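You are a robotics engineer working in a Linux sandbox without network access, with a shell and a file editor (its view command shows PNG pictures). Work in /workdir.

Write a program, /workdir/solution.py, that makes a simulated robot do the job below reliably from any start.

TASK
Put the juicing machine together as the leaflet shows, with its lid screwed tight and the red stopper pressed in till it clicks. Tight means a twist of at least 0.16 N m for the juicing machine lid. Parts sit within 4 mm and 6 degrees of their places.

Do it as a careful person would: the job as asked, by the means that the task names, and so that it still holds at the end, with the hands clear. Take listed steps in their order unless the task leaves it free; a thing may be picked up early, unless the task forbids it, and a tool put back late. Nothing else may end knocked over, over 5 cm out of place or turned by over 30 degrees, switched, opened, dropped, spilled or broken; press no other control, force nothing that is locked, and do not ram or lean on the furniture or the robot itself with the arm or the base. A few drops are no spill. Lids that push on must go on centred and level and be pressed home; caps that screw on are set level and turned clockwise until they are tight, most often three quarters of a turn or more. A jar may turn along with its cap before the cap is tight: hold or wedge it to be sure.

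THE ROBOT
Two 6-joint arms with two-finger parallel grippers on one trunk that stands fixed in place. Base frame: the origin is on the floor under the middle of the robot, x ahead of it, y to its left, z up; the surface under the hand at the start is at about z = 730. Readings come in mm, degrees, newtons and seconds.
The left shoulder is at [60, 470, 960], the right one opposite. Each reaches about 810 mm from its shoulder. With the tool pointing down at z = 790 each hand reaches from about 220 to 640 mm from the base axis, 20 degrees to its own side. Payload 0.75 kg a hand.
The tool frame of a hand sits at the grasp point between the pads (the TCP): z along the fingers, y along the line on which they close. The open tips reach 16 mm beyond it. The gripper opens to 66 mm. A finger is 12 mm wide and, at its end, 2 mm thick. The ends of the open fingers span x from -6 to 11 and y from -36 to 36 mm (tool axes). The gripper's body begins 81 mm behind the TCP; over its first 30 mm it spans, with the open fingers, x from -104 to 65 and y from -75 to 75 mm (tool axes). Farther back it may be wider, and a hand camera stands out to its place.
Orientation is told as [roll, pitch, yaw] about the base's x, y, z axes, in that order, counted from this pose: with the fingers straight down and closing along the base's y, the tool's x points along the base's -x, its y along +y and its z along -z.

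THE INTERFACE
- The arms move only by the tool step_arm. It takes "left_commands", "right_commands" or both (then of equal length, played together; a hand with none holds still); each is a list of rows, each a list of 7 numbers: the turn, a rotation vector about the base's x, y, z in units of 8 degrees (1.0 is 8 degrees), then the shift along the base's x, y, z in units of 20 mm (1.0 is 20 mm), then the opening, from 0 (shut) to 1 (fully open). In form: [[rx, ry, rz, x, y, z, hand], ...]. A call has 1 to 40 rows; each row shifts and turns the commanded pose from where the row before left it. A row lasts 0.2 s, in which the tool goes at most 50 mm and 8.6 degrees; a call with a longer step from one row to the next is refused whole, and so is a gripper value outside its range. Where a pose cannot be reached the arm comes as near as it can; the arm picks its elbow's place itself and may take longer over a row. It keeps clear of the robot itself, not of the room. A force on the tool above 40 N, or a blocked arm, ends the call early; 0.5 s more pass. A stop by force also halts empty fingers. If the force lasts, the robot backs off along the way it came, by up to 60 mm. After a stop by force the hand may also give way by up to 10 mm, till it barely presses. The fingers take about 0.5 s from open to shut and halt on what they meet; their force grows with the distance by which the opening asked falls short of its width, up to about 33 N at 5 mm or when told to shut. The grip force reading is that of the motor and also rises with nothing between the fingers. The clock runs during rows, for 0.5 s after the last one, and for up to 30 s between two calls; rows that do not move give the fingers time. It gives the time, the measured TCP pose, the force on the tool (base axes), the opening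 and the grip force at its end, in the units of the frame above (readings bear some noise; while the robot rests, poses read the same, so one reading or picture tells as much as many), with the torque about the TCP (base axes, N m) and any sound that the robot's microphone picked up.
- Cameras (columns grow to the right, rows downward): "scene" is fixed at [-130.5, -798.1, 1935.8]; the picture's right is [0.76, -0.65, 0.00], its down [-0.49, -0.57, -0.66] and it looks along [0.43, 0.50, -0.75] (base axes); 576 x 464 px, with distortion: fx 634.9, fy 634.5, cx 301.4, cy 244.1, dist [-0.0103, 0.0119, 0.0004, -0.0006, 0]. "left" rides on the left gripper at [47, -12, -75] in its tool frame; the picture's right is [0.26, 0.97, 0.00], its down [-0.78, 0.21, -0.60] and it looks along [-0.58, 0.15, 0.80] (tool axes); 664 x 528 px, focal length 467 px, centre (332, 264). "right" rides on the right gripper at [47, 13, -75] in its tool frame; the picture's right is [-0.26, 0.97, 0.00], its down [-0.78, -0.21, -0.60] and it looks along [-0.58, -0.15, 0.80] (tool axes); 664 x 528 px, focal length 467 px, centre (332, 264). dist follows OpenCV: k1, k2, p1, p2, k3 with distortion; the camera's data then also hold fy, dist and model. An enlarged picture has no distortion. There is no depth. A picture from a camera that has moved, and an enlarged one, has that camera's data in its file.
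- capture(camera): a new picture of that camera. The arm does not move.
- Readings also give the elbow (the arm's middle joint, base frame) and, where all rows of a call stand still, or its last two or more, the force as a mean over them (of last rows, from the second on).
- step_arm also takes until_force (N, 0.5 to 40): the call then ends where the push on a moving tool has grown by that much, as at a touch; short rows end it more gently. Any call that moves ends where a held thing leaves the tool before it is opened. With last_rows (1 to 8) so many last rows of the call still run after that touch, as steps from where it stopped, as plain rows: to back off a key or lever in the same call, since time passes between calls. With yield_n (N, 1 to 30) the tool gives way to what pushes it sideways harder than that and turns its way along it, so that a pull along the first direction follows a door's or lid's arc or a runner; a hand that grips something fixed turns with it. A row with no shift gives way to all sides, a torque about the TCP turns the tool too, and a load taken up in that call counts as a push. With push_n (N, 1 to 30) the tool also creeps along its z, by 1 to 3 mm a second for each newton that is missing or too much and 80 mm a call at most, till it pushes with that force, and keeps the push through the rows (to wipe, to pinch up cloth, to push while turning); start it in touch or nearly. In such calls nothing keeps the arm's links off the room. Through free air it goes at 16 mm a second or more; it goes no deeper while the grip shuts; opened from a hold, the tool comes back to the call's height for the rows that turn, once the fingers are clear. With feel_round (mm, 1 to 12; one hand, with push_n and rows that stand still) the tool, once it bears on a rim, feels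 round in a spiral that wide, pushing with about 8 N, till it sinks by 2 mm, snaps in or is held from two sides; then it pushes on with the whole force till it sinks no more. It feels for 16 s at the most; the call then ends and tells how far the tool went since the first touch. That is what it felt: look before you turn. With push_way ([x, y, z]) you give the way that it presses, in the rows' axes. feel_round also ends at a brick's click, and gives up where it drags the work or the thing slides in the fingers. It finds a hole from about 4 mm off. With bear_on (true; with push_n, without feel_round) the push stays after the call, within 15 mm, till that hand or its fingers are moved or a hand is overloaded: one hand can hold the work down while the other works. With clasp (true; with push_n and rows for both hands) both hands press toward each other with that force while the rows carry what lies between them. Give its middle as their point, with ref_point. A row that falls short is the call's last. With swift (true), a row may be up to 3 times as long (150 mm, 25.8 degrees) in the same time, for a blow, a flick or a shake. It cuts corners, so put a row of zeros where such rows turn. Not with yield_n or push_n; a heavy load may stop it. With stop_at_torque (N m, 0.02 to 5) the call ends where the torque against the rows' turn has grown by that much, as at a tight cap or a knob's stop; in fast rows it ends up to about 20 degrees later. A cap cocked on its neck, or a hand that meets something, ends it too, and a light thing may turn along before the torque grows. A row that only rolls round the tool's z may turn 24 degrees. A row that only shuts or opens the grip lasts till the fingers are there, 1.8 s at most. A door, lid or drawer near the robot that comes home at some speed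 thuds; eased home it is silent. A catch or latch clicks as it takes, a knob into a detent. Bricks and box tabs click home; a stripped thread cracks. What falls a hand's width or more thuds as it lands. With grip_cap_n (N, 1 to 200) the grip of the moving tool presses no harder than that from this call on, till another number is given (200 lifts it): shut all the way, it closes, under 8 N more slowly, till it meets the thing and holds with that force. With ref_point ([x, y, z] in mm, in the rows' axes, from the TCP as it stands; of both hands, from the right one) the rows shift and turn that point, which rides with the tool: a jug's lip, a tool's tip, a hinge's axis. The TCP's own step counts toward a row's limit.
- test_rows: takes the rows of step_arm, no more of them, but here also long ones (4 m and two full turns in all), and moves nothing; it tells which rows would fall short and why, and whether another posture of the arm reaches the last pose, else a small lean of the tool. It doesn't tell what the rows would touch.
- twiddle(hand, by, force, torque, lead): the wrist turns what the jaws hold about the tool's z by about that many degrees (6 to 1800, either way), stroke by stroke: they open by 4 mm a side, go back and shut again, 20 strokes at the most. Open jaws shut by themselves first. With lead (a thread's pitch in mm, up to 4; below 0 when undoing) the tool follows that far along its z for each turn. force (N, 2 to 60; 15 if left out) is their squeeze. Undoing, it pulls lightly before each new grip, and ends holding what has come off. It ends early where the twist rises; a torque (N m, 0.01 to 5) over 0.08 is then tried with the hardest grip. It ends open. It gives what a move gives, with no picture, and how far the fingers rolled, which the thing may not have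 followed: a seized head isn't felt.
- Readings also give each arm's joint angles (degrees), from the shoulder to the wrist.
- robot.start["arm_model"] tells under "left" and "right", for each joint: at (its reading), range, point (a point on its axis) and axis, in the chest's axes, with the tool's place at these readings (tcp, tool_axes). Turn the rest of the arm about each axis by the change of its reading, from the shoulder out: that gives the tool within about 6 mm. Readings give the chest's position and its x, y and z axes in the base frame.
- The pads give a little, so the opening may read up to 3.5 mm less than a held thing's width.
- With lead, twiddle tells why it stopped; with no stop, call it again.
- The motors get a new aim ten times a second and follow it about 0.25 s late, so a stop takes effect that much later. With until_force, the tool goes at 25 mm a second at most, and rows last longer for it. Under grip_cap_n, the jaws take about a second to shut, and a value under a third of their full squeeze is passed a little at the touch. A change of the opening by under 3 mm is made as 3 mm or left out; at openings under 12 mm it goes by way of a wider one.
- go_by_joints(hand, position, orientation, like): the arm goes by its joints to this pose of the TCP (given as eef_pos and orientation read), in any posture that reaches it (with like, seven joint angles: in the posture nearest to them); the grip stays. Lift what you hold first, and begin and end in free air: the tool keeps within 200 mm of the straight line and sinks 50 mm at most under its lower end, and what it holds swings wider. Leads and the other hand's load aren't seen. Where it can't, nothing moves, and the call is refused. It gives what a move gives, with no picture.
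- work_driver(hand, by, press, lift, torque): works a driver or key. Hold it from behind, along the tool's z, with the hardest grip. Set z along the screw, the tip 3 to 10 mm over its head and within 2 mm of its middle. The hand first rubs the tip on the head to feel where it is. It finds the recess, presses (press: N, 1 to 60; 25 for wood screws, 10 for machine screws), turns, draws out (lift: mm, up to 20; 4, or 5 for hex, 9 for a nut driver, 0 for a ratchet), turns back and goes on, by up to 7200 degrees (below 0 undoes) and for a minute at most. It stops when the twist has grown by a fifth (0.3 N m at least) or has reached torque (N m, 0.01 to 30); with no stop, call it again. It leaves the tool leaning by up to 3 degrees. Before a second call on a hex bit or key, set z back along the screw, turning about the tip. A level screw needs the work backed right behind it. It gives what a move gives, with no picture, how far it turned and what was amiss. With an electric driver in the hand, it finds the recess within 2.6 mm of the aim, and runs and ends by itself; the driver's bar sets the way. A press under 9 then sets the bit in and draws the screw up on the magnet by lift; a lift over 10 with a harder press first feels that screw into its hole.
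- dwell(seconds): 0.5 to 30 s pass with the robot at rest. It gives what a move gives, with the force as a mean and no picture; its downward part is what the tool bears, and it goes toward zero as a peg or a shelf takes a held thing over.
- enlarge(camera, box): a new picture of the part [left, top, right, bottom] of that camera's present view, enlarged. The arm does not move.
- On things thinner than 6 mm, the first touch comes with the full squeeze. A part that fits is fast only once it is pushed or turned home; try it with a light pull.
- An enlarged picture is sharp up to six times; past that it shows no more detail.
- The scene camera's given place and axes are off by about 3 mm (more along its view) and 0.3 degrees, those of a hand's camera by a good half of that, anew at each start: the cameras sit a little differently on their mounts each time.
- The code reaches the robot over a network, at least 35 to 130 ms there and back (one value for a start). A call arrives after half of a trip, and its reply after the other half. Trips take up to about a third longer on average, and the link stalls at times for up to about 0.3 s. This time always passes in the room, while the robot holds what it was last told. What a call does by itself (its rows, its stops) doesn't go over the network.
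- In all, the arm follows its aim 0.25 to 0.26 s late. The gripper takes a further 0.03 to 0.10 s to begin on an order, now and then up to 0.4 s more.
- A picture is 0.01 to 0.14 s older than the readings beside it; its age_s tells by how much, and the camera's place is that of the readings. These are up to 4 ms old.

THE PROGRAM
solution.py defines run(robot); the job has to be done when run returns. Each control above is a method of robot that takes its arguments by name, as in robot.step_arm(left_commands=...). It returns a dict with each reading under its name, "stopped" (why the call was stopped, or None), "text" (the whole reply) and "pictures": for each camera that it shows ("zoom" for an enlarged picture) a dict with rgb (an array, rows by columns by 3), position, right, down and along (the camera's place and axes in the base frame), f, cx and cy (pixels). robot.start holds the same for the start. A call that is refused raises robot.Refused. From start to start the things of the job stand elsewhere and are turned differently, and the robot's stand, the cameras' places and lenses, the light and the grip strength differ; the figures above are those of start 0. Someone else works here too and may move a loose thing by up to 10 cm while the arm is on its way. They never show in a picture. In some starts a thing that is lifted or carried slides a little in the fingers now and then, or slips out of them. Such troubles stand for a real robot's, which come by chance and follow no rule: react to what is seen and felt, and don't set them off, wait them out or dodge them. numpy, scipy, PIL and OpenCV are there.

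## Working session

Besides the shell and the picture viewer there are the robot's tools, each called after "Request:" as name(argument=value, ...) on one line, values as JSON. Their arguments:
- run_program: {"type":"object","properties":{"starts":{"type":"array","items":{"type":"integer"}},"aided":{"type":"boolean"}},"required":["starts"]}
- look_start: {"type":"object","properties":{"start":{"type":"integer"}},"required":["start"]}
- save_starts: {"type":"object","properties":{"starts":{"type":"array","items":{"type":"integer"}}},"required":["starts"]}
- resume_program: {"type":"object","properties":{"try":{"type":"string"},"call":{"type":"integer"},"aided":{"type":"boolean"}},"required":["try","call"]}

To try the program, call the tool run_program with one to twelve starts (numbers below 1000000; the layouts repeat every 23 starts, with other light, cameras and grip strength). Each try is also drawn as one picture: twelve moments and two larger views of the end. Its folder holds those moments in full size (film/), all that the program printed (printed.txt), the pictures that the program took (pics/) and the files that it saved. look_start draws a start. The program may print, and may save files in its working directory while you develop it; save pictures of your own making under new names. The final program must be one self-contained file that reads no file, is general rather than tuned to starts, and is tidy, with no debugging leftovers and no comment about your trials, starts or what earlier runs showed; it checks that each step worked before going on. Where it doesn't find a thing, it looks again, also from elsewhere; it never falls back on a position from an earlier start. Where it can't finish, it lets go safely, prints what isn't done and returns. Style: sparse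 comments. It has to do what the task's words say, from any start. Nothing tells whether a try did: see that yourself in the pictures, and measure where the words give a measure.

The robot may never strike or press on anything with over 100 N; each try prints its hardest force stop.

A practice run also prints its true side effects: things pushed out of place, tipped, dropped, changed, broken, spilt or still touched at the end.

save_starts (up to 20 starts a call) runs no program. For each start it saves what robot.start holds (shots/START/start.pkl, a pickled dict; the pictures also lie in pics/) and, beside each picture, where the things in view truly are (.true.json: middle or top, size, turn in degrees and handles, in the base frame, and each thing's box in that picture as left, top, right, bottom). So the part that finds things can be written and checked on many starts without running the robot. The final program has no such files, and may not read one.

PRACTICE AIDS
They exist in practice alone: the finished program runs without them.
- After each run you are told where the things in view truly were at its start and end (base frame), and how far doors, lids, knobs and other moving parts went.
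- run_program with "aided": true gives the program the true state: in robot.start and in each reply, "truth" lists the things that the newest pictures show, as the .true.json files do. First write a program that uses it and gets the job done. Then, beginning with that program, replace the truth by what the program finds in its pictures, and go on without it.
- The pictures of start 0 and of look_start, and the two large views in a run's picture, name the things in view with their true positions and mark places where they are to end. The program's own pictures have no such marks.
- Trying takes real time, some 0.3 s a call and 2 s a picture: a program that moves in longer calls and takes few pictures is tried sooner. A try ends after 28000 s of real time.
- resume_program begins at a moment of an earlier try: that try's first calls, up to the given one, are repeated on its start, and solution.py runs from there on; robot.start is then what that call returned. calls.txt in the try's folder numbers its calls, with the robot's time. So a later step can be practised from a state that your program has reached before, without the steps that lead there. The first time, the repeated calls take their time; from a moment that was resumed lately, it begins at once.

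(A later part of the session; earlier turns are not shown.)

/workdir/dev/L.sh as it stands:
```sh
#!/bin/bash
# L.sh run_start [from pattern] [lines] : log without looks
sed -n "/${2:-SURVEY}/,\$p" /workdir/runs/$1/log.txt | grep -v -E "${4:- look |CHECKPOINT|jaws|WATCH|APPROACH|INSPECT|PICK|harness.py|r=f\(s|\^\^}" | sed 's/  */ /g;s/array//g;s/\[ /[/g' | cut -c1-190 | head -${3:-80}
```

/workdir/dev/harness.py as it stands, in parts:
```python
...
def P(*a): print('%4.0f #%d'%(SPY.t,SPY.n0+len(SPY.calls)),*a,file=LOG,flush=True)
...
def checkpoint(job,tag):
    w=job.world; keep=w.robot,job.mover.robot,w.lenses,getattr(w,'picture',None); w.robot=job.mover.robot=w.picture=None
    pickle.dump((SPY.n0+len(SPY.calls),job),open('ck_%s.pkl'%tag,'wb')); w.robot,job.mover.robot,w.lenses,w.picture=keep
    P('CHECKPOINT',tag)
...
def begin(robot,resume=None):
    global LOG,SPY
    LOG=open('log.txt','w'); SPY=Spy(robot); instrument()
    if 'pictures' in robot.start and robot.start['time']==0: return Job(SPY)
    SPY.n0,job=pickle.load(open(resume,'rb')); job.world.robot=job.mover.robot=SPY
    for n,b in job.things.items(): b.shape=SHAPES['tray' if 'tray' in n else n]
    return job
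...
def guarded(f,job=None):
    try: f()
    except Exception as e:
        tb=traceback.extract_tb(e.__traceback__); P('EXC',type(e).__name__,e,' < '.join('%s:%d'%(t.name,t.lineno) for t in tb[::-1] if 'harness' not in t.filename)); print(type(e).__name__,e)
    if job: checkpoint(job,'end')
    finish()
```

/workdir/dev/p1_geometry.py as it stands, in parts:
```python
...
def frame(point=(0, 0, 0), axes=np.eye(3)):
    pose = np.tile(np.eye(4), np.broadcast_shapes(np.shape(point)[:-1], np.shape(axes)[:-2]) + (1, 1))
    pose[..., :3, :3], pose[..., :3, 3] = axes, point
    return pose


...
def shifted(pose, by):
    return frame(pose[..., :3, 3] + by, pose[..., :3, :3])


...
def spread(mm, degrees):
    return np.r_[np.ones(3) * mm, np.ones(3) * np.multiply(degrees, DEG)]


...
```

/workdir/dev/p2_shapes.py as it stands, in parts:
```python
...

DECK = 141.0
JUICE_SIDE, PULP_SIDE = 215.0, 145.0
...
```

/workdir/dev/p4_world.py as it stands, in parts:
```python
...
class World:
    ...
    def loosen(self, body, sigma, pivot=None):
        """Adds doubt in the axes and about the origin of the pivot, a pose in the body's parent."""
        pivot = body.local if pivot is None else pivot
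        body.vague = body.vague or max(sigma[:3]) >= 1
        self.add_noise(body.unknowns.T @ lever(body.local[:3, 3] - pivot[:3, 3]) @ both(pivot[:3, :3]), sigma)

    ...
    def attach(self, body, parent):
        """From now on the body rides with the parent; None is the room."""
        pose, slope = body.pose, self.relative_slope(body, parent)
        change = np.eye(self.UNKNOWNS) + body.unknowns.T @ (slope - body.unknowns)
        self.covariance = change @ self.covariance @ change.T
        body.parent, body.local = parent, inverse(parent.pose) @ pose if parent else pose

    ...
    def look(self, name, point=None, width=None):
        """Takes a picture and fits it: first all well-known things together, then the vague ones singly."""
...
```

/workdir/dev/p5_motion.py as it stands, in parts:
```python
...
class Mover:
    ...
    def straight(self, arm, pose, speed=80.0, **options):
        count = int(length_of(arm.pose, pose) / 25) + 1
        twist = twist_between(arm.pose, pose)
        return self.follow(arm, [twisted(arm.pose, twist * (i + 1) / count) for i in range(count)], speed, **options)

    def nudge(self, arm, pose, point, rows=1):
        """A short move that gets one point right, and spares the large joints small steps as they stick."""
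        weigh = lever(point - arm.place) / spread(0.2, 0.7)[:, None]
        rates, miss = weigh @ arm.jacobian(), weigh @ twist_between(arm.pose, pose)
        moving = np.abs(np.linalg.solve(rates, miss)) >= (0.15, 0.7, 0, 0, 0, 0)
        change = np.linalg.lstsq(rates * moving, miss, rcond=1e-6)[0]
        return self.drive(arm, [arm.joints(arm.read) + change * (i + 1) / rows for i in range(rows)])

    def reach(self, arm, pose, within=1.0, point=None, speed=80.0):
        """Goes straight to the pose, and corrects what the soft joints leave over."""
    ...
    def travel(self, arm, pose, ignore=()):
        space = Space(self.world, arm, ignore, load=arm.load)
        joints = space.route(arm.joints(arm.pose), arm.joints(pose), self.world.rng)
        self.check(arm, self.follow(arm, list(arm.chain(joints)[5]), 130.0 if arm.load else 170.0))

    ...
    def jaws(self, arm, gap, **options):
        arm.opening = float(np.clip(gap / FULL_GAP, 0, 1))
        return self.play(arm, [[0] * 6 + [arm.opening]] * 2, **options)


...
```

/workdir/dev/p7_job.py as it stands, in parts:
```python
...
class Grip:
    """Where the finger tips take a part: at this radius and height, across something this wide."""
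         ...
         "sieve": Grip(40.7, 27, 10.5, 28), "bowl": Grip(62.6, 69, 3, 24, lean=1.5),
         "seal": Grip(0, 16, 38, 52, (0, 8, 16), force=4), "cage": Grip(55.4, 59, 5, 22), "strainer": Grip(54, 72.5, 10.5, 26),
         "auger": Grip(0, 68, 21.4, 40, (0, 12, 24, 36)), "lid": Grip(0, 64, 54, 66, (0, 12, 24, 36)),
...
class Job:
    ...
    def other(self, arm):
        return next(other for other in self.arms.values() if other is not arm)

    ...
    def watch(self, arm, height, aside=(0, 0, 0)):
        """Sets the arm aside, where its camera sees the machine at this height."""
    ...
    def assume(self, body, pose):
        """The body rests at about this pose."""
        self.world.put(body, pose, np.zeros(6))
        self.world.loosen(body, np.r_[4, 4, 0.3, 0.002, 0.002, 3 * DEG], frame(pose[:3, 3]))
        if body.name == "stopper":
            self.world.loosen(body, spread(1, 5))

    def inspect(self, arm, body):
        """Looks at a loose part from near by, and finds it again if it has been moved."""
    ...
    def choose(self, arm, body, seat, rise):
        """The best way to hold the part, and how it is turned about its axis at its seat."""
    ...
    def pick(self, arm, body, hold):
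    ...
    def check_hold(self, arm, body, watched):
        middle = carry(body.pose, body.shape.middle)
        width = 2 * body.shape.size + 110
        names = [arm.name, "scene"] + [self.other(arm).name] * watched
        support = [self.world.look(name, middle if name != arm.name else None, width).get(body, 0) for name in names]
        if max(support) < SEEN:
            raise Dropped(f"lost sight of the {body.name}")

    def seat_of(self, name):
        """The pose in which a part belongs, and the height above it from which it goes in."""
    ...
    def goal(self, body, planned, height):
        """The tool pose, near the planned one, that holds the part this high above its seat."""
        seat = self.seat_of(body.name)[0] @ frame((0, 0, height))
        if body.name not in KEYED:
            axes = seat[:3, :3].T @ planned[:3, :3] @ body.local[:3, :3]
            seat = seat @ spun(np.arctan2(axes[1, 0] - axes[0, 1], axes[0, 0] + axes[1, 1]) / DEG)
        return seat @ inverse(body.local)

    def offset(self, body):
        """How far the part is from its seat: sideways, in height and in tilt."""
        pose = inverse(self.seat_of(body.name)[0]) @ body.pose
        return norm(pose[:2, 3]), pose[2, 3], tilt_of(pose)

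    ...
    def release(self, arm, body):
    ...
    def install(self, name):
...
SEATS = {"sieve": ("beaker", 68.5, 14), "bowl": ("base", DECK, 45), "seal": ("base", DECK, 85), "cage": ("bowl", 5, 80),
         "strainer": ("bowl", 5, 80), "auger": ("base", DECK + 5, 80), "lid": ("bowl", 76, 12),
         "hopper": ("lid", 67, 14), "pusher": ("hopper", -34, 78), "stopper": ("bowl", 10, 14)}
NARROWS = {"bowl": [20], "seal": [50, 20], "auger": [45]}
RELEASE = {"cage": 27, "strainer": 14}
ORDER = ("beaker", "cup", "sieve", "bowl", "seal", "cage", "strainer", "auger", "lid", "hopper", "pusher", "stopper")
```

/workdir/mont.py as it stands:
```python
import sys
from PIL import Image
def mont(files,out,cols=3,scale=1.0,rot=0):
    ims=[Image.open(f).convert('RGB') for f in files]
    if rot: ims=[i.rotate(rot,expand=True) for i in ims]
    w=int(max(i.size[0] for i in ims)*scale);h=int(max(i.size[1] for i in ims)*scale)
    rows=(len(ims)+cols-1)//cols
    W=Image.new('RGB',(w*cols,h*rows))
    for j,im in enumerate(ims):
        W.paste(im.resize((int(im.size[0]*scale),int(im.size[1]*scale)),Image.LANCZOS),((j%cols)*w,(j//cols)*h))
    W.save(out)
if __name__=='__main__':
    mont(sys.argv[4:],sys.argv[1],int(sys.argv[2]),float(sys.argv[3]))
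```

View /tmp/a.png

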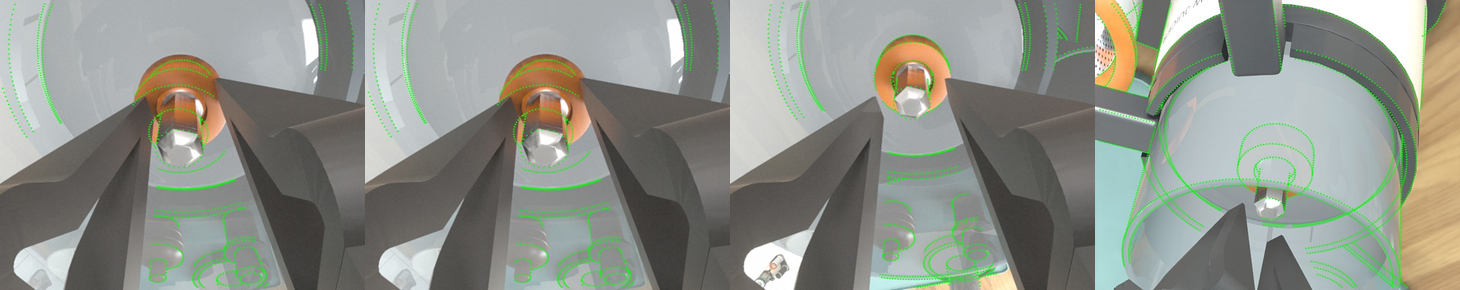

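```bash
cd /workdir; sed -i 's/^DECK = 141.0/DECK = 140.0/' dev/p2_shapes.py
cat > solution.py <<'E'
import sys; sys.path.insert(0,'/workdir/dev')
from harness import *
def run(robot):
    job=begin(robot,'/workdir/runs/021_start0/ck_end.pkl')
    def go():
        for n in ORDER[5:8]:
            checkpoint(job,n); job.install(n)
    guarded(go,job)
E
```

```text
(no output)
```

Request:
resume_program(try="021_start0", call=320, aided=true)

```text
start 0: the program ran to its end; ended at 439 s after 60 calls; force stops 4, the hardest at 50 N; side effects: none; picture: runs/022_start0/film.png
truly, at the start (base frame, mm): juicing machine base middle [484.0, -5.0, 823.0], turned -84.0 degrees; pulp cup middle [399.0, -449.0, 782.0], turned 63.0 degrees; juice beaker middle [476.0, -228.0, 782.0], turned -90.0 degrees; froth sieve middle [392.0, -329.0, 750.0], turned -90.0 degrees; juicing bowl middle [564.0, 390.0, 777.0], turned -87.0 degrees; shaft seal middle [484.0, -332.0, 744.0], turned -49.0 degrees; wiper cage middle [601.0, -253.0, 766.0], turned -90.0 degrees; strainer basket middle [602.0, -403.0, 772.0], turned -90.0 degrees; juicing auger middle [477.0, 229.0, 775.0], turned -87.0 degrees; feed hopper middle [602.0, 236.0, 757.0], turned -87.0 degrees; food pusher middle [359.0, 240.0, 780.0], turned 98.0 degrees; juicing machine lid middle [398.0, 388.0, 775.0], turned -87.0 degrees; spout stopper middle [255.0, -331.0, 741.0], turned -58.0 degrees; juicing machine fittings tray middle [502.0, -328.0, 734.0], turned -90.0 degrees
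truly, at the end (base frame, mm): juicing machine base middle [322.0, -35.0, 823.0], turned -92.0 degrees; pulp cup middle [261.0, 40.0, 791.0], turned -99.0 degrees; juice beaker middle [255.0, -106.0, 788.0], turned 8.0 degrees; froth sieve middle [255.0, -106.0, 825.0], turned 45.0 degrees; juicing bowl middle [343.0, -36.0, 912.0], turned -92.0 degrees; shaft seal middle [361.0, -37.0, 881.0], turned 173.0 degrees; wiper cage middle [362.0, -38.0, 906.0], turned 20.0 degrees; strainer basket middle [599.0, -389.0, 772.0], turned -94.0 degrees; juicing auger middle [477.0, 229.0, 775.0], turned -87.0 degrees; feed hopper middle [602.0, 236.0, 757.0], turned -87.0 degrees; food pusher middle [359.0, 240.0, 780.0], turned 98.0 degrees; juicing machine lid middle [398.0, 388.0, 775.0], turned -87.0 degrees; spout stopper middle [255.0, -331.0, 741.0], turned -58.0 degrees
Dropped lost sight of the strainer
```

```bash
cd /workdir; dev/L.sh 022_start0 "INSTALL cage" 60 " look |jaws|WATCH|APPROACH|INSPECT|PICK|reach"
```

```text
 370 #320 INSTALL cage
 374 #322 choose cage cost 7.1 z at pick [0.14 0.15 -0.98] put [-0.19 0.11 -0.98] [340. -88. 971.]
 394 #339 held cage in base [254.9 -201.2] z 37.8 off 325.8 z -105.3 tilt 1.1 F [-0.3 0.4 -3.1] | true in base [255.8 -203.9] z [36. 100.] tilt 1 yaw 10
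 394 #339 LOWER right cage
 400 #343 held cage in base [5.5 1.7] z 257.5 off 4.1 z 112.6 tilt 2.7 F [4.4 4.8 1.9] | true in base [7.5 0.6] z [253. 324.] tilt 3 yaw 112
 404 #348 held cage in base [-0.2 -0.5] z 228.9 off 0.9 z 84.0 tilt 0.1 F [4.5 4.7 1.1] | true in base [1.5 -0.6] z [228. 292.] tilt 0 yaw 113
 412 #356 held cage in base [1.3 -2.5] z 169.8 off 2.6 z 24.9 tilt 0.6 F [0.1 0. 0.5] | true in base [3.6 -2.6] z [169. 232.] tilt 0 yaw 113
 412 #356 RELEASE right cage
 418 #363 free cage in base [0.6 -1.3] z 145.0 off 1.2 z -0.0 tilt 0.4 F [-3.2 -3. -2.5] | true in base [2.6 -1.6] z [145. 207.] tilt 0 yaw 112
 418 #363 CHECKPOINT strainer
 418 #363 INSTALL strainer
 422 #365 choose strainer cost 6.4 z at pick [-0. -0. -1.] put [-0.01 0. -1. ] [314. -52. 972.]
 432 #374 !! step_arm stopped in row 7 (right hand): the held thing left the tool; the commanded pose is now the measured one []
 432 #376 held strainer in base [240.6 -348.4] z 31.4 off 424.0 z -110.7 tilt 3.5 F [0.5 0.1 -2.8] | true in base [251.7 -344.1] z [5. 79.] tilt 0 yaw -2
 432 #376 LOWER right strainer
 438 #380 EXC Dropped lost sight of the strainer check_hold:217 < lower:247 < install:282 < go:7
 438 #380 CHECKPOINT end
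 438 #380 cpu 8
```

```bash
cd /workdir; sed -n '/INSTALL strainer/,$p' runs/022_start0/log.txt | sed 's/  */ /g' | cut -c1-160 | head -24; cd runs/022_start0; python ../../mont.py /tmp/a.png 3 0.7 o0365.jpg o0367.jpg o0370.jpg o0371.jpg o0375.jpg o0376.jpg 2>&1 | tail -1; ls o03[67]*
```

```text
 418 #363 INSTALL strainer
 418 #363 INSPECT right strainer
 422 #365 look right strai:65 right:61
 422 #365 WATCH left 244.4828088959797
 422 #365 choose strainer cost 6.4 z at pick [-0. -0. -1.] put [-0.01 0. -1. ] [314. -52. 972.]
 422 #365 PICK right strainer
 422 #365 APPROACH right strainer
 425 #367 look right right:78 strai:67
 426 #368 jaws 26 -> 26.0 0.1
 428 #369 reach right [-0.2 -0.1 1.1] [-0. 0.1 0.4]
 428 #370 look right strai:59 right:79
 428 #371 look scene strai:64 right:42
 429 #372 reach right [-0.4 -0.1 -1.8] [0.1 0.4 0.4]
 430 #373 jaws 0 -> 11.4 33.0
 432 #374 !! step_arm stopped in row 7 (right hand): the held thing left the tool; the commanded pose is now the measured one []
 432 #375 look right NONE
 432 #376 look scene right:43 strai:33
 432 #376 held strainer in base [ 240.6 -348.4] z 31.4 off 424.0 z -110.7 tilt 3.5 F [ 0.5 0.1 -2.8] | true in base [ 251.7 -344.1] z [ 5. 79.] tilt 0 yaw -2
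 432 #376 LOWER right strainer
 438 #378 look right base:32 cup:74 bowl:38 seal:77 cage:75 strai?22
 438 #379 look scene base:31 cup:74 bowl:36 seal:30 cage:36 lid:43 hoppe:80 pushe:47 left:57
 438 #380 look left base:27 bowl:51 seal:14 cage:39 stopp:62 right:46
 438 #380 EXC Dropped lost sight of the strainer check_hold:217 < lower:247 < install:282 < go:7
 438 #380 CHECKPOINT end
o0361.jpg
o0362.jpg
o0363.jpg
o0365.jpg
o0367.jpg
o0370.jpg
o0371.jpg
o0375.jpg
o0376.jpg
o0378.jpg
o0379.jpg
```

View /tmp/a.png

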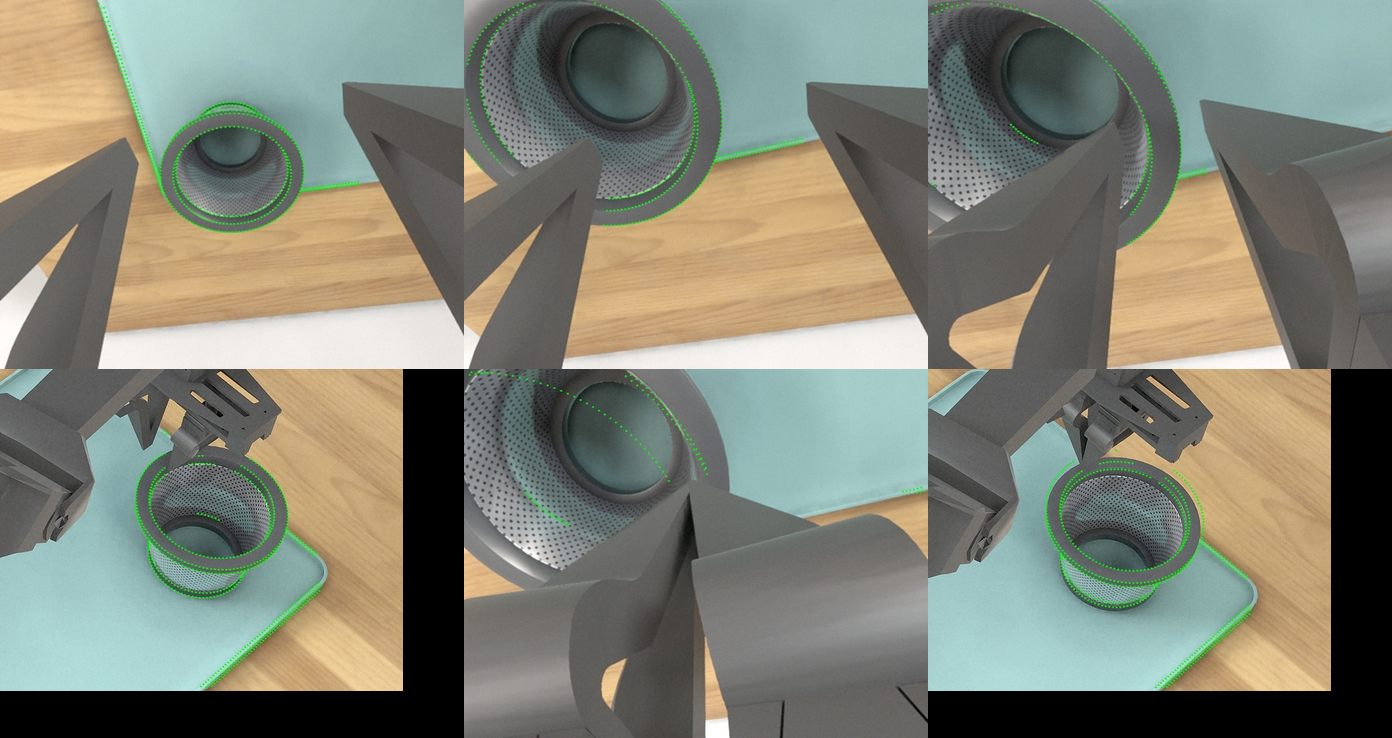

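```bash
cd /workdir; cat > solution.py <<'E'
import sys; sys.path.insert(0,'/workdir/dev')
from harness import *
def run(robot):
    job=begin(robot,'/workdir/runs/022_start0/ck_strainer.pkl')
    w,m=job.world,job.mover
    def go():
        arm=job.arms['right']; body=job.things['strainer']
        job.inspect(arm,body)
        for h,lean in ((66,0),(69,0),(66,6),(62,0),(72.5,0)):
            GRIPS['strainer']=Grip(54,h,10.5,28,(0,),lean); P('GRIP',h,lean)
            hold,pl,_=job.choose(arm,body,job.seat_of('strainer')[0]@frame((0,0,30)),60)
            rest=body.pose
            try:
                job.pick(arm,body,hold); p=arm.pose
                m.straight(arm,shifted(p,(-60,30,30)),130); m.straight(arm,p,130); w.loosen(body,spread(1.5,3),frame((0,0,11))); job.check_hold(arm,body,False); P('gap',arm.gap)
                m.straight(arm,shifted(arm.pose,-UP*35),40)
            except Dropped: P('dropped')
            w.attach(body,None); arm.load=None; m.jaws(arm,28); m.straight(arm,shifted(arm.pose,UP*60)); m.jaws(arm,66)
            job.assume(body,rest); job.inspect(arm,body)
    guarded(go,job)
E
```

```text
(no output)
```

Request:
resume_program(try="022_start0", call=363, aided=true)

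```text
start 0: the program ran to its end; ended at 549 s after 118 calls; force stops 0; side effects: none; picture: runs/023_start0/film.png
truly, at the start (base frame, mm): juicing machine base middle [484.0, -5.0, 823.0], turned -84.0 degrees; pulp cup middle [399.0, -449.0, 782.0], turned 63.0 degrees; juice beaker middle [476.0, -228.0, 782.0], turned -90.0 degrees; froth sieve middle [392.0, -329.0, 750.0], turned -90.0 degrees; juicing bowl middle [564.0, 390.0, 777.0], turned -87.0 degrees; shaft seal middle [484.0, -332.0, 744.0], turned -49.0 degrees; wiper cage middle [601.0, -253.0, 766.0], turned -90.0 degrees; strainer basket middle [602.0, -403.0, 772.0], turned -90.0 degrees; juicing auger middle [477.0, 229.0, 775.0], turned -87.0 degrees; feed hopper middle [602.0, 236.0, 757.0], turned -87.0 degrees; food pusher middle [359.0, 240.0, 780.0], turned 98.0 degrees; juicing machine lid middle [398.0, 388.0, 775.0], turned -87.0 degrees; spout stopper middle [255.0, -331.0, 741.0], turned -58.0 degrees; juicing machine fittings tray middle [502.0, -328.0, 734.0], turned -90.0 degrees
truly, at the end (base frame, mm): juicing machine base middle [322.0, -35.0, 823.0], turned -92.0 degrees; pulp cup middle [261.0, 40.0, 791.0], turned -99.0 degrees; juice beaker middle [255.0, -106.0, 788.0], turned 8.0 degrees; froth sieve middle [255.0, -106.0, 825.0], turned 45.0 degrees; juicing bowl middle [343.0, -36.0, 912.0], turned -92.0 degrees; shaft seal middle [361.0, -37.0, 881.0], turned 173.0 degrees; wiper cage middle [362.0, -38.0, 906.0], turned 20.0 degrees; strainer basket middle [555.0, -309.0, 772.0], turned -101.0 degrees; juicing auger middle [477.0, 229.0, 775.0], turned -87.0 degrees; feed hopper middle [602.0, 236.0, 757.0], turned -87.0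 degrees; food pusher middle [359.0, 240.0, 780.0], turned 98.0 degrees; juicing machine lid middle [398.0, 388.0, 775.0], turned -87.0 degrees; spout stopper middle [255.0, -331.0, 741.0], turned -58.0 degrees; juicing machine fittings tray middle [502.0, -329.0, 734.0], turned -90.0 degrees
```

```bash
cd /workdir; dev/L.sh 023_start0 "INSPECT" 60 " look |jaws [26]|WATCH|APPROACH|INSPECT|PICK|reach|choose"
```

```text
 422 #365 GRIP 66 0
 434 #376 jaws 0 -> 12.2 33.1
 436 #379 held strainer in base [253.5 -343.2] z 20.2 off 418.7 z -121.9 tilt 16.3 F [0.3 -0.1 -3.6] | true in base [251.8 -346.1] z [3. 111.] tilt 17 yaw -3
 440 #383 held strainer in base [250.6 -341.4] z 24.2 off 415.3 z -118.0 tilt 16.9 F [-7.1 -1.2 -0.9] | true in base [249.7 -344.2] z [6. 113.] tilt 17 yaw -3
 440 #383 gap 11.0
 449 #389 GRIP 69 0
 458 #398 jaws 0 -> 10.7 32.7
 460 #401 held strainer in base [246.8 -342.2] z 29.5 off 420.4 z -112.6 tilt 3.9 F [2.1 0.2 -2.6] | true in base [245.7 -345.3] z [26. 109.] tilt 4 yaw -10
 464 #405 held strainer in base [244.7 -341.9] z 29.6 off 419.0 z -112.6 tilt 4.0 F [-7.1 -1.1 -1.6] | true in base [242.7 -345.4] z [26. 109.] tilt 4 yaw -10
 464 #405 gap 10.4
 474 #411 GRIP 66 6
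 485 #423 jaws 0 -> 10.4 33.0
 487 #426 held strainer in base [244.4 -331.7] z 24.6 off 406.2 z -117.7 tilt 11.9 F [0.2 1. -3.6] | true in base [243.3 -334.4] z [9. 111.] tilt 12 yaw -11
 491 #430 held strainer in base [242.8 -332.2] z 26.6 off 405.5 z -115.7 tilt 12.3 F [-6.5 -2.4 -1.3] | true in base [242.3 -334.4] z [11. 114.] tilt 13 yaw -11
 491 #430 gap 9.8
 500 #436 GRIP 62 0
 509 #444 jaws 0 -> 11.3 32.2
 511 #447 held strainer in base [239.1 -334.2] z 39.3 off 416.6 z -102.9 tilt 8.6 F [-0.1 0.9 -3.4] | true in base [239.6 -313.5] z [-9. 118.] tilt 25 yaw -12
 515 #451 held strainer in base [247.3 -329.3] z 30.8 off 415.3 z -111.4 tilt 17.7 F [-5.5 -2. -1.3] | true in base [239.5 -311.5] z [-10. 120.] tilt 27 yaw -12
 515 #451 gap 7.4
 524 #458 GRIP 72.5 0
 535 #468 jaws 0 -> 10.0 33.5
 537 #471 held strainer in base [239.1 -289.9] z 23.7 off 369.9 z -118.7 tilt 12.4 F [1.5 -0.2 -3.4] | true in base [238.9 -292.5] z [7. 111.] tilt 13 yaw -10
 541 #473 !! step_arm stopped in row 5 (right hand): the held thing left the tool; the commanded pose is now the measured one []
 541 #475 dropped
 548 #481 CHECKPOINT end
 548 #481 cpu 10
```

```bash
cd /workdir; sed -i 's/for h,lean in .*:/for h,lean,rad in ((66,17,52.5),(68,17,53),(64,20,52),(66,20,52.5),(67,14,52.5)):/; s/Grip(54,h,10.5,28,(0,),lean)/Grip(rad,h,10.5,30,(0,),lean)/' solution.py; sed -i 's/m.jaws(arm,28); m.straight(arm,shifted(arm.pose,UP\*60))/m.jaws(arm,30); m.straight(arm,shifted(arm.pose,-arm.pose[:3,2]*60))/' solution.py
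```

```text
(no output)
```

Request:
resume_program(try="022_start0", call=363, aided=true)

```text
start 0: the program ran to its end; ended at 549 s after 115 calls; force stops 0; side effects: none; picture: runs/024_start0/film.png
truly, at the start (base frame, mm): juicing machine base middle [484.0, -5.0, 823.0], turned -84.0 degrees; pulp cup middle [399.0, -449.0, 782.0], turned 63.0 degrees; juice beaker middle [476.0, -228.0, 782.0], turned -90.0 degrees; froth sieve middle [392.0, -329.0, 750.0], turned -90.0 degrees; juicing bowl middle [564.0, 390.0, 777.0], turned -87.0 degrees; shaft seal middle [484.0, -332.0, 744.0], turned -49.0 degrees; wiper cage middle [601.0, -253.0, 766.0], turned -90.0 degrees; strainer basket middle [602.0, -403.0, 772.0], turned -90.0 degrees; juicing auger middle [477.0, 229.0, 775.0], turned -87.0 degrees; feed hopper middle [602.0, 236.0, 757.0], turned -87.0 degrees; food pusher middle [359.0, 240.0, 780.0], turned 98.0 degrees; juicing machine lid middle [398.0, 388.0, 775.0], turned -87.0 degrees; spout stopper middle [255.0, -331.0, 741.0], turned -58.0 degrees; juicing machine fittings tray middle [502.0, -328.0, 734.0], turned -90.0 degrees
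truly, at the end (base frame, mm): juicing machine base middle [322.0, -35.0, 823.0], turned -92.0 degrees; pulp cup middle [261.0, 40.0, 791.0], turned -99.0 degrees; juice beaker middle [255.0, -106.0, 788.0], turned 8.0 degrees; froth sieve middle [255.0, -106.0, 825.0], turned 45.0 degrees; juicing bowl middle [343.0, -36.0, 912.0], turned -92.0 degrees; shaft seal middle [361.0, -37.0, 881.0], turned 173.0 degrees; wiper cage middle [362.0, -38.0, 906.0], turned 20.0 degrees; strainer basket middle [580.0, -379.0, 772.0], turned -91.0 degrees; juicing auger middle [477.0, 229.0, 775.0], turned -87.0 degrees; feed hopper middle [602.0, 236.0, 757.0], turned -87.0 degrees; food pusher middle [359.0, 240.0, 780.0], turned 98.0 degrees; juicing machine lid middle [398.0, 388.0, 775.0], turned -87.0 degrees; spout stopper middle [255.0, -331.0, 741.0], turned -58.0 degrees; juicing machine fittings tray middle [502.0, -328.0, 734.0], turned -90.0 degrees
```

```bash
cd /workdir; dev/L.sh 024_start0 "INSPECT" 60 " look |jaws [236]|WATCH|APPROACH|INSPECT|PICK|reach|choose"
```

```text
 422 #365 GRIP 66 17
 430 #373 jaws 0 -> 10.4 33.2
 432 #376 held strainer in base [255.5 -353.7] z 34.1 off 435.3 z -108.0 tilt 2.1 F [1.6 0.5 -3.4] | true in base [254.1 -356. ] z [30. 111.] tilt 3 yaw 3
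 436 #380 held strainer in base [252.6 -353.7] z 34.6 off 433.5 z -107.5 tilt 2.3 F [-6.2 -2.9 -1. ] | true in base [251.1 -356.1] z [31. 112.] tilt 3 yaw 3
 436 #380 gap 10.3
 446 #386 GRIP 68 17
 456 #396 jaws 0 -> 10.7 33.2
 458 #399 held strainer in base [251.9 -351.4] z 31.4 off 431.9 z -110.7 tilt 1.2 F [1.3 -0.2 -4. ] | true in base [251. -354.1] z [28. 108.] tilt 2 yaw 2
 462 #403 held strainer in base [248.6 -352.9] z 32.2 off 431.1 z -109.9 tilt 1.4 F [-5.5 -0.7 -0.3] | true in base [247.1 -355.3] z [29. 109.] tilt 2 yaw 2
 462 #403 gap 10.6
 471 #409 GRIP 64 20
 481 #418 jaws 0 -> 9.8 32.4
 483 #421 held strainer in base [247.2 -344.3] z 26.3 off 418.2 z -115.8 tilt 9.9 F [0.7 -0.3 -3.3] | true in base [244.8 -347.4] z [12. 115.] tilt 11 yaw 1
 487 #425 held strainer in base [241.1 -345.1] z 25.5 off 414.4 z -116.7 tilt 11.2 F [-5.3 -1.5 -0.8] | true in base [239.8 -347.5] z [10. 113.] tilt 12 yaw 0
 487 #425 gap 8.8
 496 #431 GRIP 66 20
 508 #442 jaws 0 -> 10.6 33.0
 510 #445 held strainer in base [241.9 -336.7] z 31.0 off 410.1 z -111.2 tilt 7.7 F [-0.3 0.7 -3.8] | true in base [240.5 -339.5] z [20. 115.] tilt 8 yaw 1
 514 #449 held strainer in base [238. -339.8] z 30.6 off 410.3 z -111.6 tilt 7.8 F [-5.4 -1.6 -0.7] | true in base [236.6 -342.6] z [19. 115.] tilt 8 yaw 1
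 514 #449 gap 9.8
 523 #455 GRIP 67 14
 533 #465 jaws 0 -> 10.9 33.6
 535 #468 held strainer in base [237.8 -334.1] z 33.2 off 407.9 z -109.0 tilt 4.0 F [2.1 0.3 -3.2] | true in base [236.4 -336.6] z [27. 113.] tilt 4 yaw 2
 539 #472 held strainer in base [234.8 -335.2] z 28.5 off 406.8 z -113.7 tilt 4.3 F [-5.4 -1.8 -0.8] | true in base [233.5 -337.7] z [22. 109.] tilt 5 yaw 1
 539 #472 gap 10.6
 548 #478 CHECKPOINT end
 548 #478 cpu 10
```

```bash
cd /workdir; sed -i 's/"strainer": Grip(54, 72.5, 10.5, 26)/"strainer": Grip(52.8, 67.5, 10.5, 27, lean=16)/; s/"strainer": 14}/"strainer": 21}/' dev/p7_job.py
cat > solution.py <<'E'
import sys; sys.path.insert(0,'/workdir/dev')
from harness import *
def run(robot):
    job=begin(robot,'/workdir/runs/022_start0/ck_strainer.pkl')
    def go():
        for n in ORDER[6:8]:
            checkpoint(job,n); job.install(n)
    guarded(go,job)
E
```

```text
(no output)
```

Request:
resume_program(try="022_start0", call=363, aided=true)

```text
start 0: the program ran to its end; ended at 541 s after 100 calls; force stops 1, the hardest at 65 N; side effects: none; picture: runs/025_start0/film.png
truly, at the start (base frame, mm): juicing machine base middle [484.0, -5.0, 823.0], turned -84.0 degrees; pulp cup middle [399.0, -449.0, 782.0], turned 63.0 degrees; juice beaker middle [476.0, -228.0, 782.0], turned -90.0 degrees; froth sieve middle [392.0, -329.0, 750.0], turned -90.0 degrees; juicing bowl middle [564.0, 390.0, 777.0], turned -87.0 degrees; shaft seal middle [484.0, -332.0, 744.0], turned -49.0 degrees; wiper cage middle [601.0, -253.0, 766.0], turned -90.0 degrees; strainer basket middle [602.0, -403.0, 772.0], turned -90.0 degrees; juicing auger middle [477.0, 229.0, 775.0], turned -87.0 degrees; feed hopper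 middle [602.0, 236.0, 757.0], turned -87.0 degrees; food pusher middle [359.0, 240.0, 780.0], turned 98.0 degrees; juicing machine lid middle [398.0, 388.0, 775.0], turned -87.0 degrees; spout stopper middle [255.0, -331.0, 741.0], turned -58.0 degrees; juicing machine fittings tray middle [502.0, -328.0, 734.0], turned -90.0 degrees
truly, at the end (base frame, mm): juicing machine base middle [322.0, -35.0, 823.0], turned -92.0 degrees; pulp cup middle [260.0, 40.0, 791.0], turned -99.0 degrees; juice beaker middle [255.0, -106.0, 788.0], turned 8.0 degrees; froth sieve middle [255.0, -106.0, 825.0], turned 45.0 degrees; juicing bowl middle [342.0, -36.0, 912.0], turned -91.0 degrees; strainer basket middle [360.0, -37.0, 912.0], turned 15.0 degrees; juicing auger middle [361.0, -37.0, 930.0], turned 148.0 degrees; feed hopper middle [602.0, 236.0, 757.0], turned -87.0 degrees; food pusher middle [359.0, 240.0, 780.0], turned 98.0 degrees; juicing machine lid middle [398.0, 388.0, 775.0], turned -87.0 degrees; spout stopper middle [255.0, -331.0, 741.0], turned -58.0 degrees
Dropped lost sight of the auger
```

```bash
cd /workdir; dev/L.sh 025_start0 "INSTALL" 60 " look |jaws [2-6]|WATCH|APPROACH|INSPECT|PICK|reach"; cd runs/025_start0; python ../../mont.py /tmp/a.png 3 0.7 $(ls o*.jpg | tail -9)
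```

```text
 419 #363 INSTALL strainer
 422 #365 choose strainer cost 7.9 z at pick [0.32 -0.35 -0.88] put [0.26 0.4 -0.88] [311. -42. 973.]
 441 #379 jaws 0 -> 11.0 33.0
 443 #382 held strainer in base [257.9 -354.9] z 39.8 off 438.8 z -102.2 tilt 0.9 F [1.8 1.1 -3. ] | true in base [257.2 -357.9] z [38. 115.] tilt 1 yaw 3
 443 #382 LOWER right strainer
 456 #387 held strainer in base [2.4 2.7] z 252.4 off 3.5 z 107.3 tilt 2.9 F [2.4 3.5 0.6] | true in base [4.4 2.5] z [249. 330.] tilt 3 yaw 106
 459 #391 held strainer in base [0.2 -1.5] z 231.5 off 0.6 z 86.4 tilt 0.4 F [2.9 4.4 0.2] | true in base [2.6 -1.6] z [231. 307.] tilt 1 yaw 107
 468 #400 held strainer in base [-0.5 -2.2] z 161.1 off 2.3 z 15.9 tilt 2.2 F [0.4 -0.2 0.3] | true in base [1.6 -2.6] z [158. 238.] tilt 2 yaw 106
 468 #400 RELEASE right strainer
 475 #407 free strainer in base [-1.5 -0.5] z 145.1 off 0.9 z -0.1 tilt 0.5 F [0.8 0.9 -1.4] | true in base [0.5 -0.7] z [145. 219.] tilt 0 yaw 107
 475 #407 CHECKPOINT auger
 475 #407 INSTALL auger
 484 #410 choose auger cost 1.6 z at pick [0. 0.39 -0.92] put [0.27 -0.3 -0.91] [364. -35. 952.]
 499 #421 jaws 0 -> 21.1 32.7
 501 #424 held auger in base [102.6 272.2] z 36.2 off 292.0 z -108.8 tilt 1.6 F [0.7 -0.9 -4.2] | true in base [105.2 270.1] z [34. 114.] tilt 0 yaw 5
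 501 #424 LOWER left auger
 508 #428 held auger in base [5.8 -2.1] z 249.2 off 3.6 z 104.2 tilt 3.8 F [-2.7 7.2 -3.2] | true in base [8.6 -1.4] z [245. 332.] tilt 4 yaw -132
 514 #436 held auger in base [0.7 -0.7] z 230.3 off 1.0 z 85.3 tilt 0.1 F [3.3 -5.9 -0.7] | true in base [3.5 -0.6] z [229. 310.] tilt 0 yaw -132
 524 #447 held auger in base [0.3 0.1] z 190.4 off 0.7 z 45.4 tilt 0.7 F [1.5 -1.5 -2.6] | true in base [2.5 0.4] z [189. 270.] tilt 1 yaw -132
 533 #456 held auger in base [8.1 -8.4] z 180.4 off 13.8 z 35.4 tilt 3.1 F [-0.1 1.1 37.2] | true in base [7.7 -4.4] z [173. 266.] tilt 10 yaw -129
 533 #456 RELEASE left auger
 535 #457 !! step_arm stopped in row 1 (left hand): the force on the tool passed its limit at 65 N (the readings are from after the stop); the commanded pose is now the measured one []
 540 #463 EXC Dropped lost sight of the auger check_hold:217 < release:272 < install:283 < go:7
 540 #463 CHECKPOINT end
 540 #463 cpu 10
```

View /tmp/a.png

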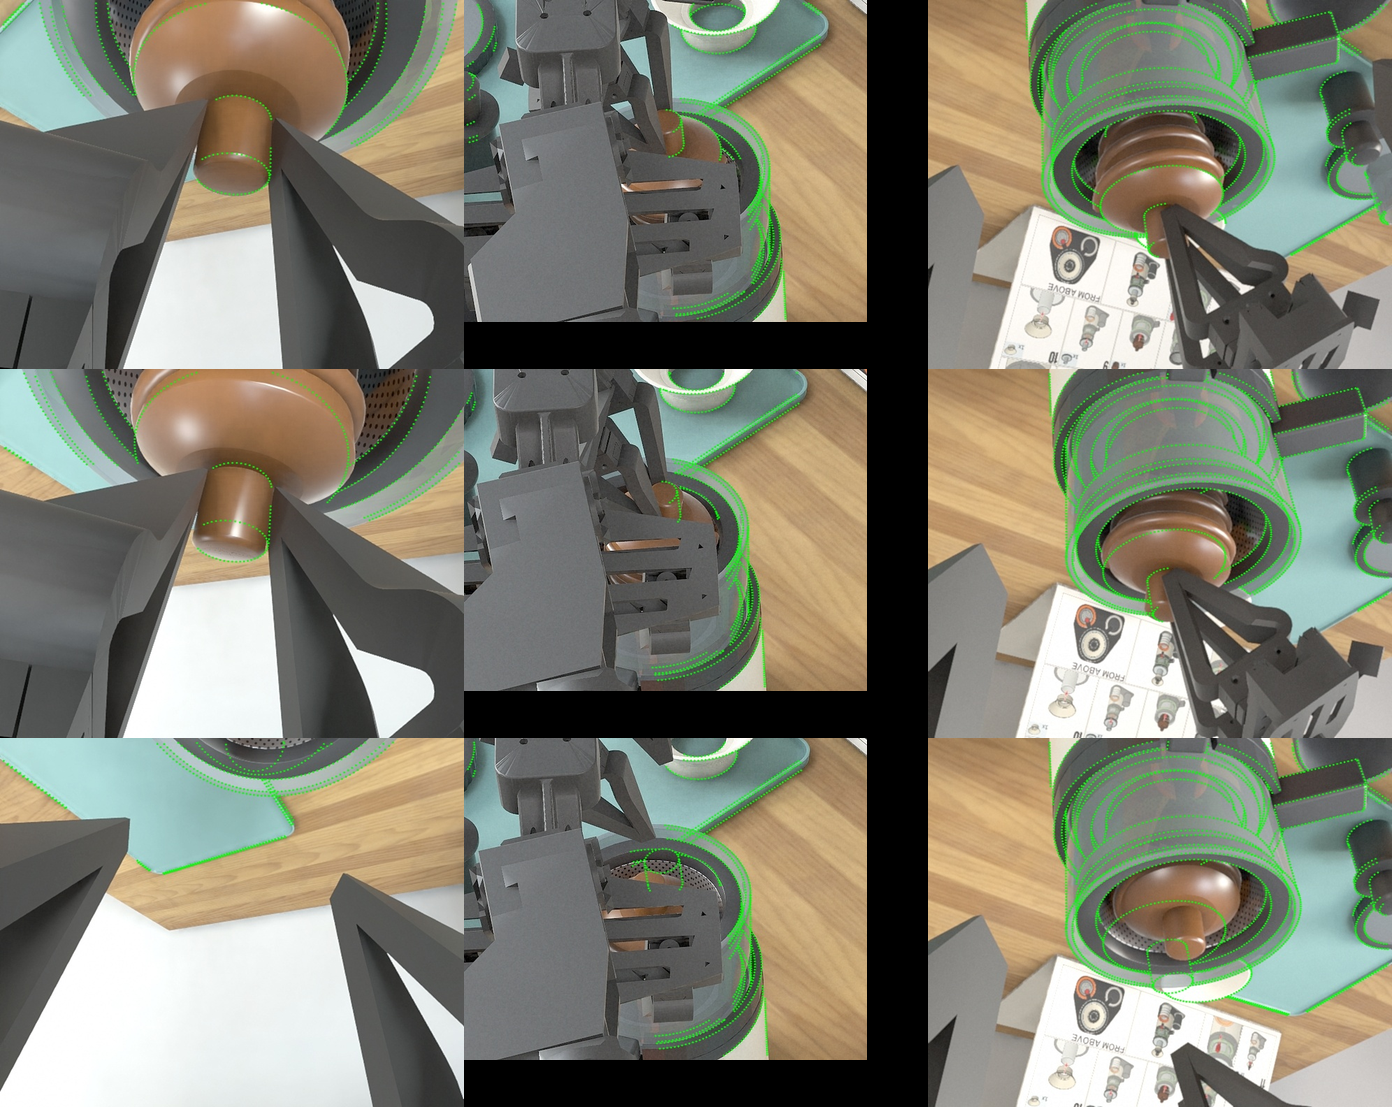

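```bash
cd /workdir; sed -i 's/"auger": ("base", DECK + 5, 80)/"auger": ("base", DECK + 20, 66)/; s/"auger": \[45\]/"auger": [31]/; s/"lid": ("bowl", 76, 12)/"lid": ("bowl", 78, 8)/' dev/p7_job.py
cat > solution.py <<'E'
import sys; sys.path.insert(0,'/workdir/dev')
from harness import *
def run(robot):
    job=begin(robot,'/workdir/runs/025_start0/ck_end.pkl')
    w,m=job.world,job.mover
    def go():
        w.put(job.things['auger'],job.seat_of('auger')[0],spread(1,1),job.base); w.look('right')
        name='lid'; body=job.things[name]; arm=job.arms['left']
        seat,entry=job.seat_of(name)
        job.inspect(arm,body); job.watch(job.other(arm),250)
        hold,planned,_=job.choose(arm,body,seat,entry+28)
        job.pick(arm,body,hold)
        m.travel(arm,job.goal(body,planned,entry+28)); w.loosen(body, spread(1.5, 3), frame((0, 0, 11))); job.check_hold(arm,body,True)
        m.reach(arm,job.goal(body,planned,entry+5),1.0,body.place,40); w.loosen(body, spread(.5,1), frame((0, 0, 11))); job.check_hold(arm,body,True)
        checkpoint(job,'lidover')
        m.reach(arm,job.goal(body,planned,entry+3),.7,body.place,40)
        for k in range(8):
            h=job.offset(body)[1]
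            m.nudge(arm,job.goal(body,planned,h-3),body.place,2); P('down',job.offset(body),arm.force)
            if arm.force[2]>5: break
        w.loosen(body, spread(.5,1), frame((0, 0, 11))); job.check_hold(arm,body,True)
        job.release(arm,body)
    guarded(go,job)
E
```

```text
(no output)
```

Request:
resume_program(try="025_start0", call=463, aided=true)

```text
start 0: the program ran to its end; ended at 592 s after 47 calls; force stops 1, the hardest at 65 N; side effects: none; picture: runs/026_start0/film.png
truly, at the start (base frame, mm): juicing machine base middle [484.0, -5.0, 823.0], turned -84.0 degrees; pulp cup middle [399.0, -449.0, 782.0], turned 63.0 degrees; juice beaker middle [476.0, -228.0, 782.0], turned -90.0 degrees; froth sieve middle [392.0, -329.0, 750.0], turned -90.0 degrees; juicing bowl middle [564.0, 390.0, 777.0], turned -87.0 degrees; shaft seal middle [484.0, -332.0, 744.0], turned -49.0 degrees; wiper cage middle [601.0, -253.0, 766.0], turned -90.0 degrees; strainer basket middle [602.0, -403.0, 772.0], turned -90.0 degrees; juicing auger middle [477.0, 229.0, 775.0], turned -87.0 degrees; feed hopper middle [602.0, 236.0, 757.0], turned -87.0 degrees; food pusher middle [359.0, 240.0, 780.0], turned 98.0 degrees; juicing machine lid middle [398.0, 388.0, 775.0], turned -87.0 degrees; spout stopper middle [255.0, -331.0, 741.0], turned -58.0 degrees; juicing machine fittings tray middle [502.0, -328.0, 734.0], turned -90.0 degrees
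truly, at the end (base frame, mm): juicing machine base middle [322.0, -35.0, 823.0], turned -92.0 degrees; pulp cup middle [260.0, 40.0, 791.0], turned -99.0 degrees; juice beaker middle [255.0, -106.0, 788.0], turned 8.0 degrees; froth sieve middle [255.0, -106.0, 825.0], turned 45.0 degrees; juicing bowl middle [342.0, -36.0, 912.0], turned -91.0 degrees; strainer basket middle [360.0, -37.0, 912.0], turned 16.0 degrees; juicing auger middle [361.0, -36.0, 930.0], turned 148.0 degrees; feed hopper middle [602.0, 236.0, 757.0], turned -87.0 degrees; food pusher middle [359.0, 240.0, 780.0], turned 98.0 degrees; juicing machine lid middle [361.0, -36.0, 989.0], turned -58.0 degrees; spout stopper middle [255.0, -331.0, 741.0], turned -58.0 degrees
```

```bash
cd /workdir; dev/L.sh 026_start0 "INSP" 60 " look |jaws [2-6]|WATCH|APPROACH|INSPECT|PICK|reach"; cd runs/026_start0; python ../../mont.py /tmp/a.png 3 0.7 $(ls o*.jpg | tail -6)
```

```text
 545 #466 choose lid cost 0.6 z at pick [-0. -0.41 -0.91] put [0.19 -0.36 -0.91] [365. -34. 1022.]
 559 #477 jaws 0 -> 53.3 33.2
 561 #480 held lid in base [17.2 427.2] z 40.1 off 428.9 z -176.2 tilt 0.7 F [-1.1 -0.2 -4.2] | true in base [20.7 426.3] z [37. 120.] tilt 0 yaw 5
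 567 #484 held lid in base [7.7 0.4] z 246.3 off 8.8 z 27.9 tilt 2.1 F [-0.8 1.7 -0.7] | true in base [10.5 0.7] z [243. 329.] tilt 2 yaw 34
 574 #492 held lid in base [0.7 -2.6] z 233.9 off 3.4 z 15.5 tilt 0.2 F [4.1 -6.1 1.6] | true in base [3.6 -2.6] z [232. 315.] tilt 1 yaw 34
 574 #492 CHECKPOINT lidover
 578 #495 down (0.7284679372270485, np.float64(5.779954168766949), 0.2501443488839088) [3.3 -6.5 0.5]
 579 #496 down (0.5725199296099744, np.float64(2.3052632976088034), 0.43310188096435953) [5.1 -6.8 1.8]
 580 #497 down (0.11125517205519232, np.float64(1.5954193188279078), 0.9432506335592111) [3.7 -4.9 1.4]
 582 #498 down (0.4979907856319154, np.float64(1.608559925165423), 0.5600339611730937) [-2.2 3.4 -4. ]
 583 #499 down (0.5374650015929826, np.float64(1.5642635195690673), 0.38242399605073124) [-1. 1.7 -1.7]
 584 #500 down (0.501182890841617, np.float64(1.3924899126608352), 0.599762653464191) [0.1 0. 7.5]
 584 #503 held lid in base [-0.8 -0.4] z 219.8 off 0.3 z 1.5 tilt 0.6 F [0.1 0. 7.5] | true in base [1.5 0.4] z [219. 300.] tilt 0 yaw 34
 584 #503 RELEASE left lid
 592 #510 free lid in base [-0.8 0.3] z 219.1 off 0.6 z 0.8 tilt 0.7 F [-3.8 5.4 -2.3] | true in base [1.5 0.4] z [219. 300.] tilt 0 yaw 34
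 592 #510 CHECKPOINT end
 592 #510 cpu 6
```

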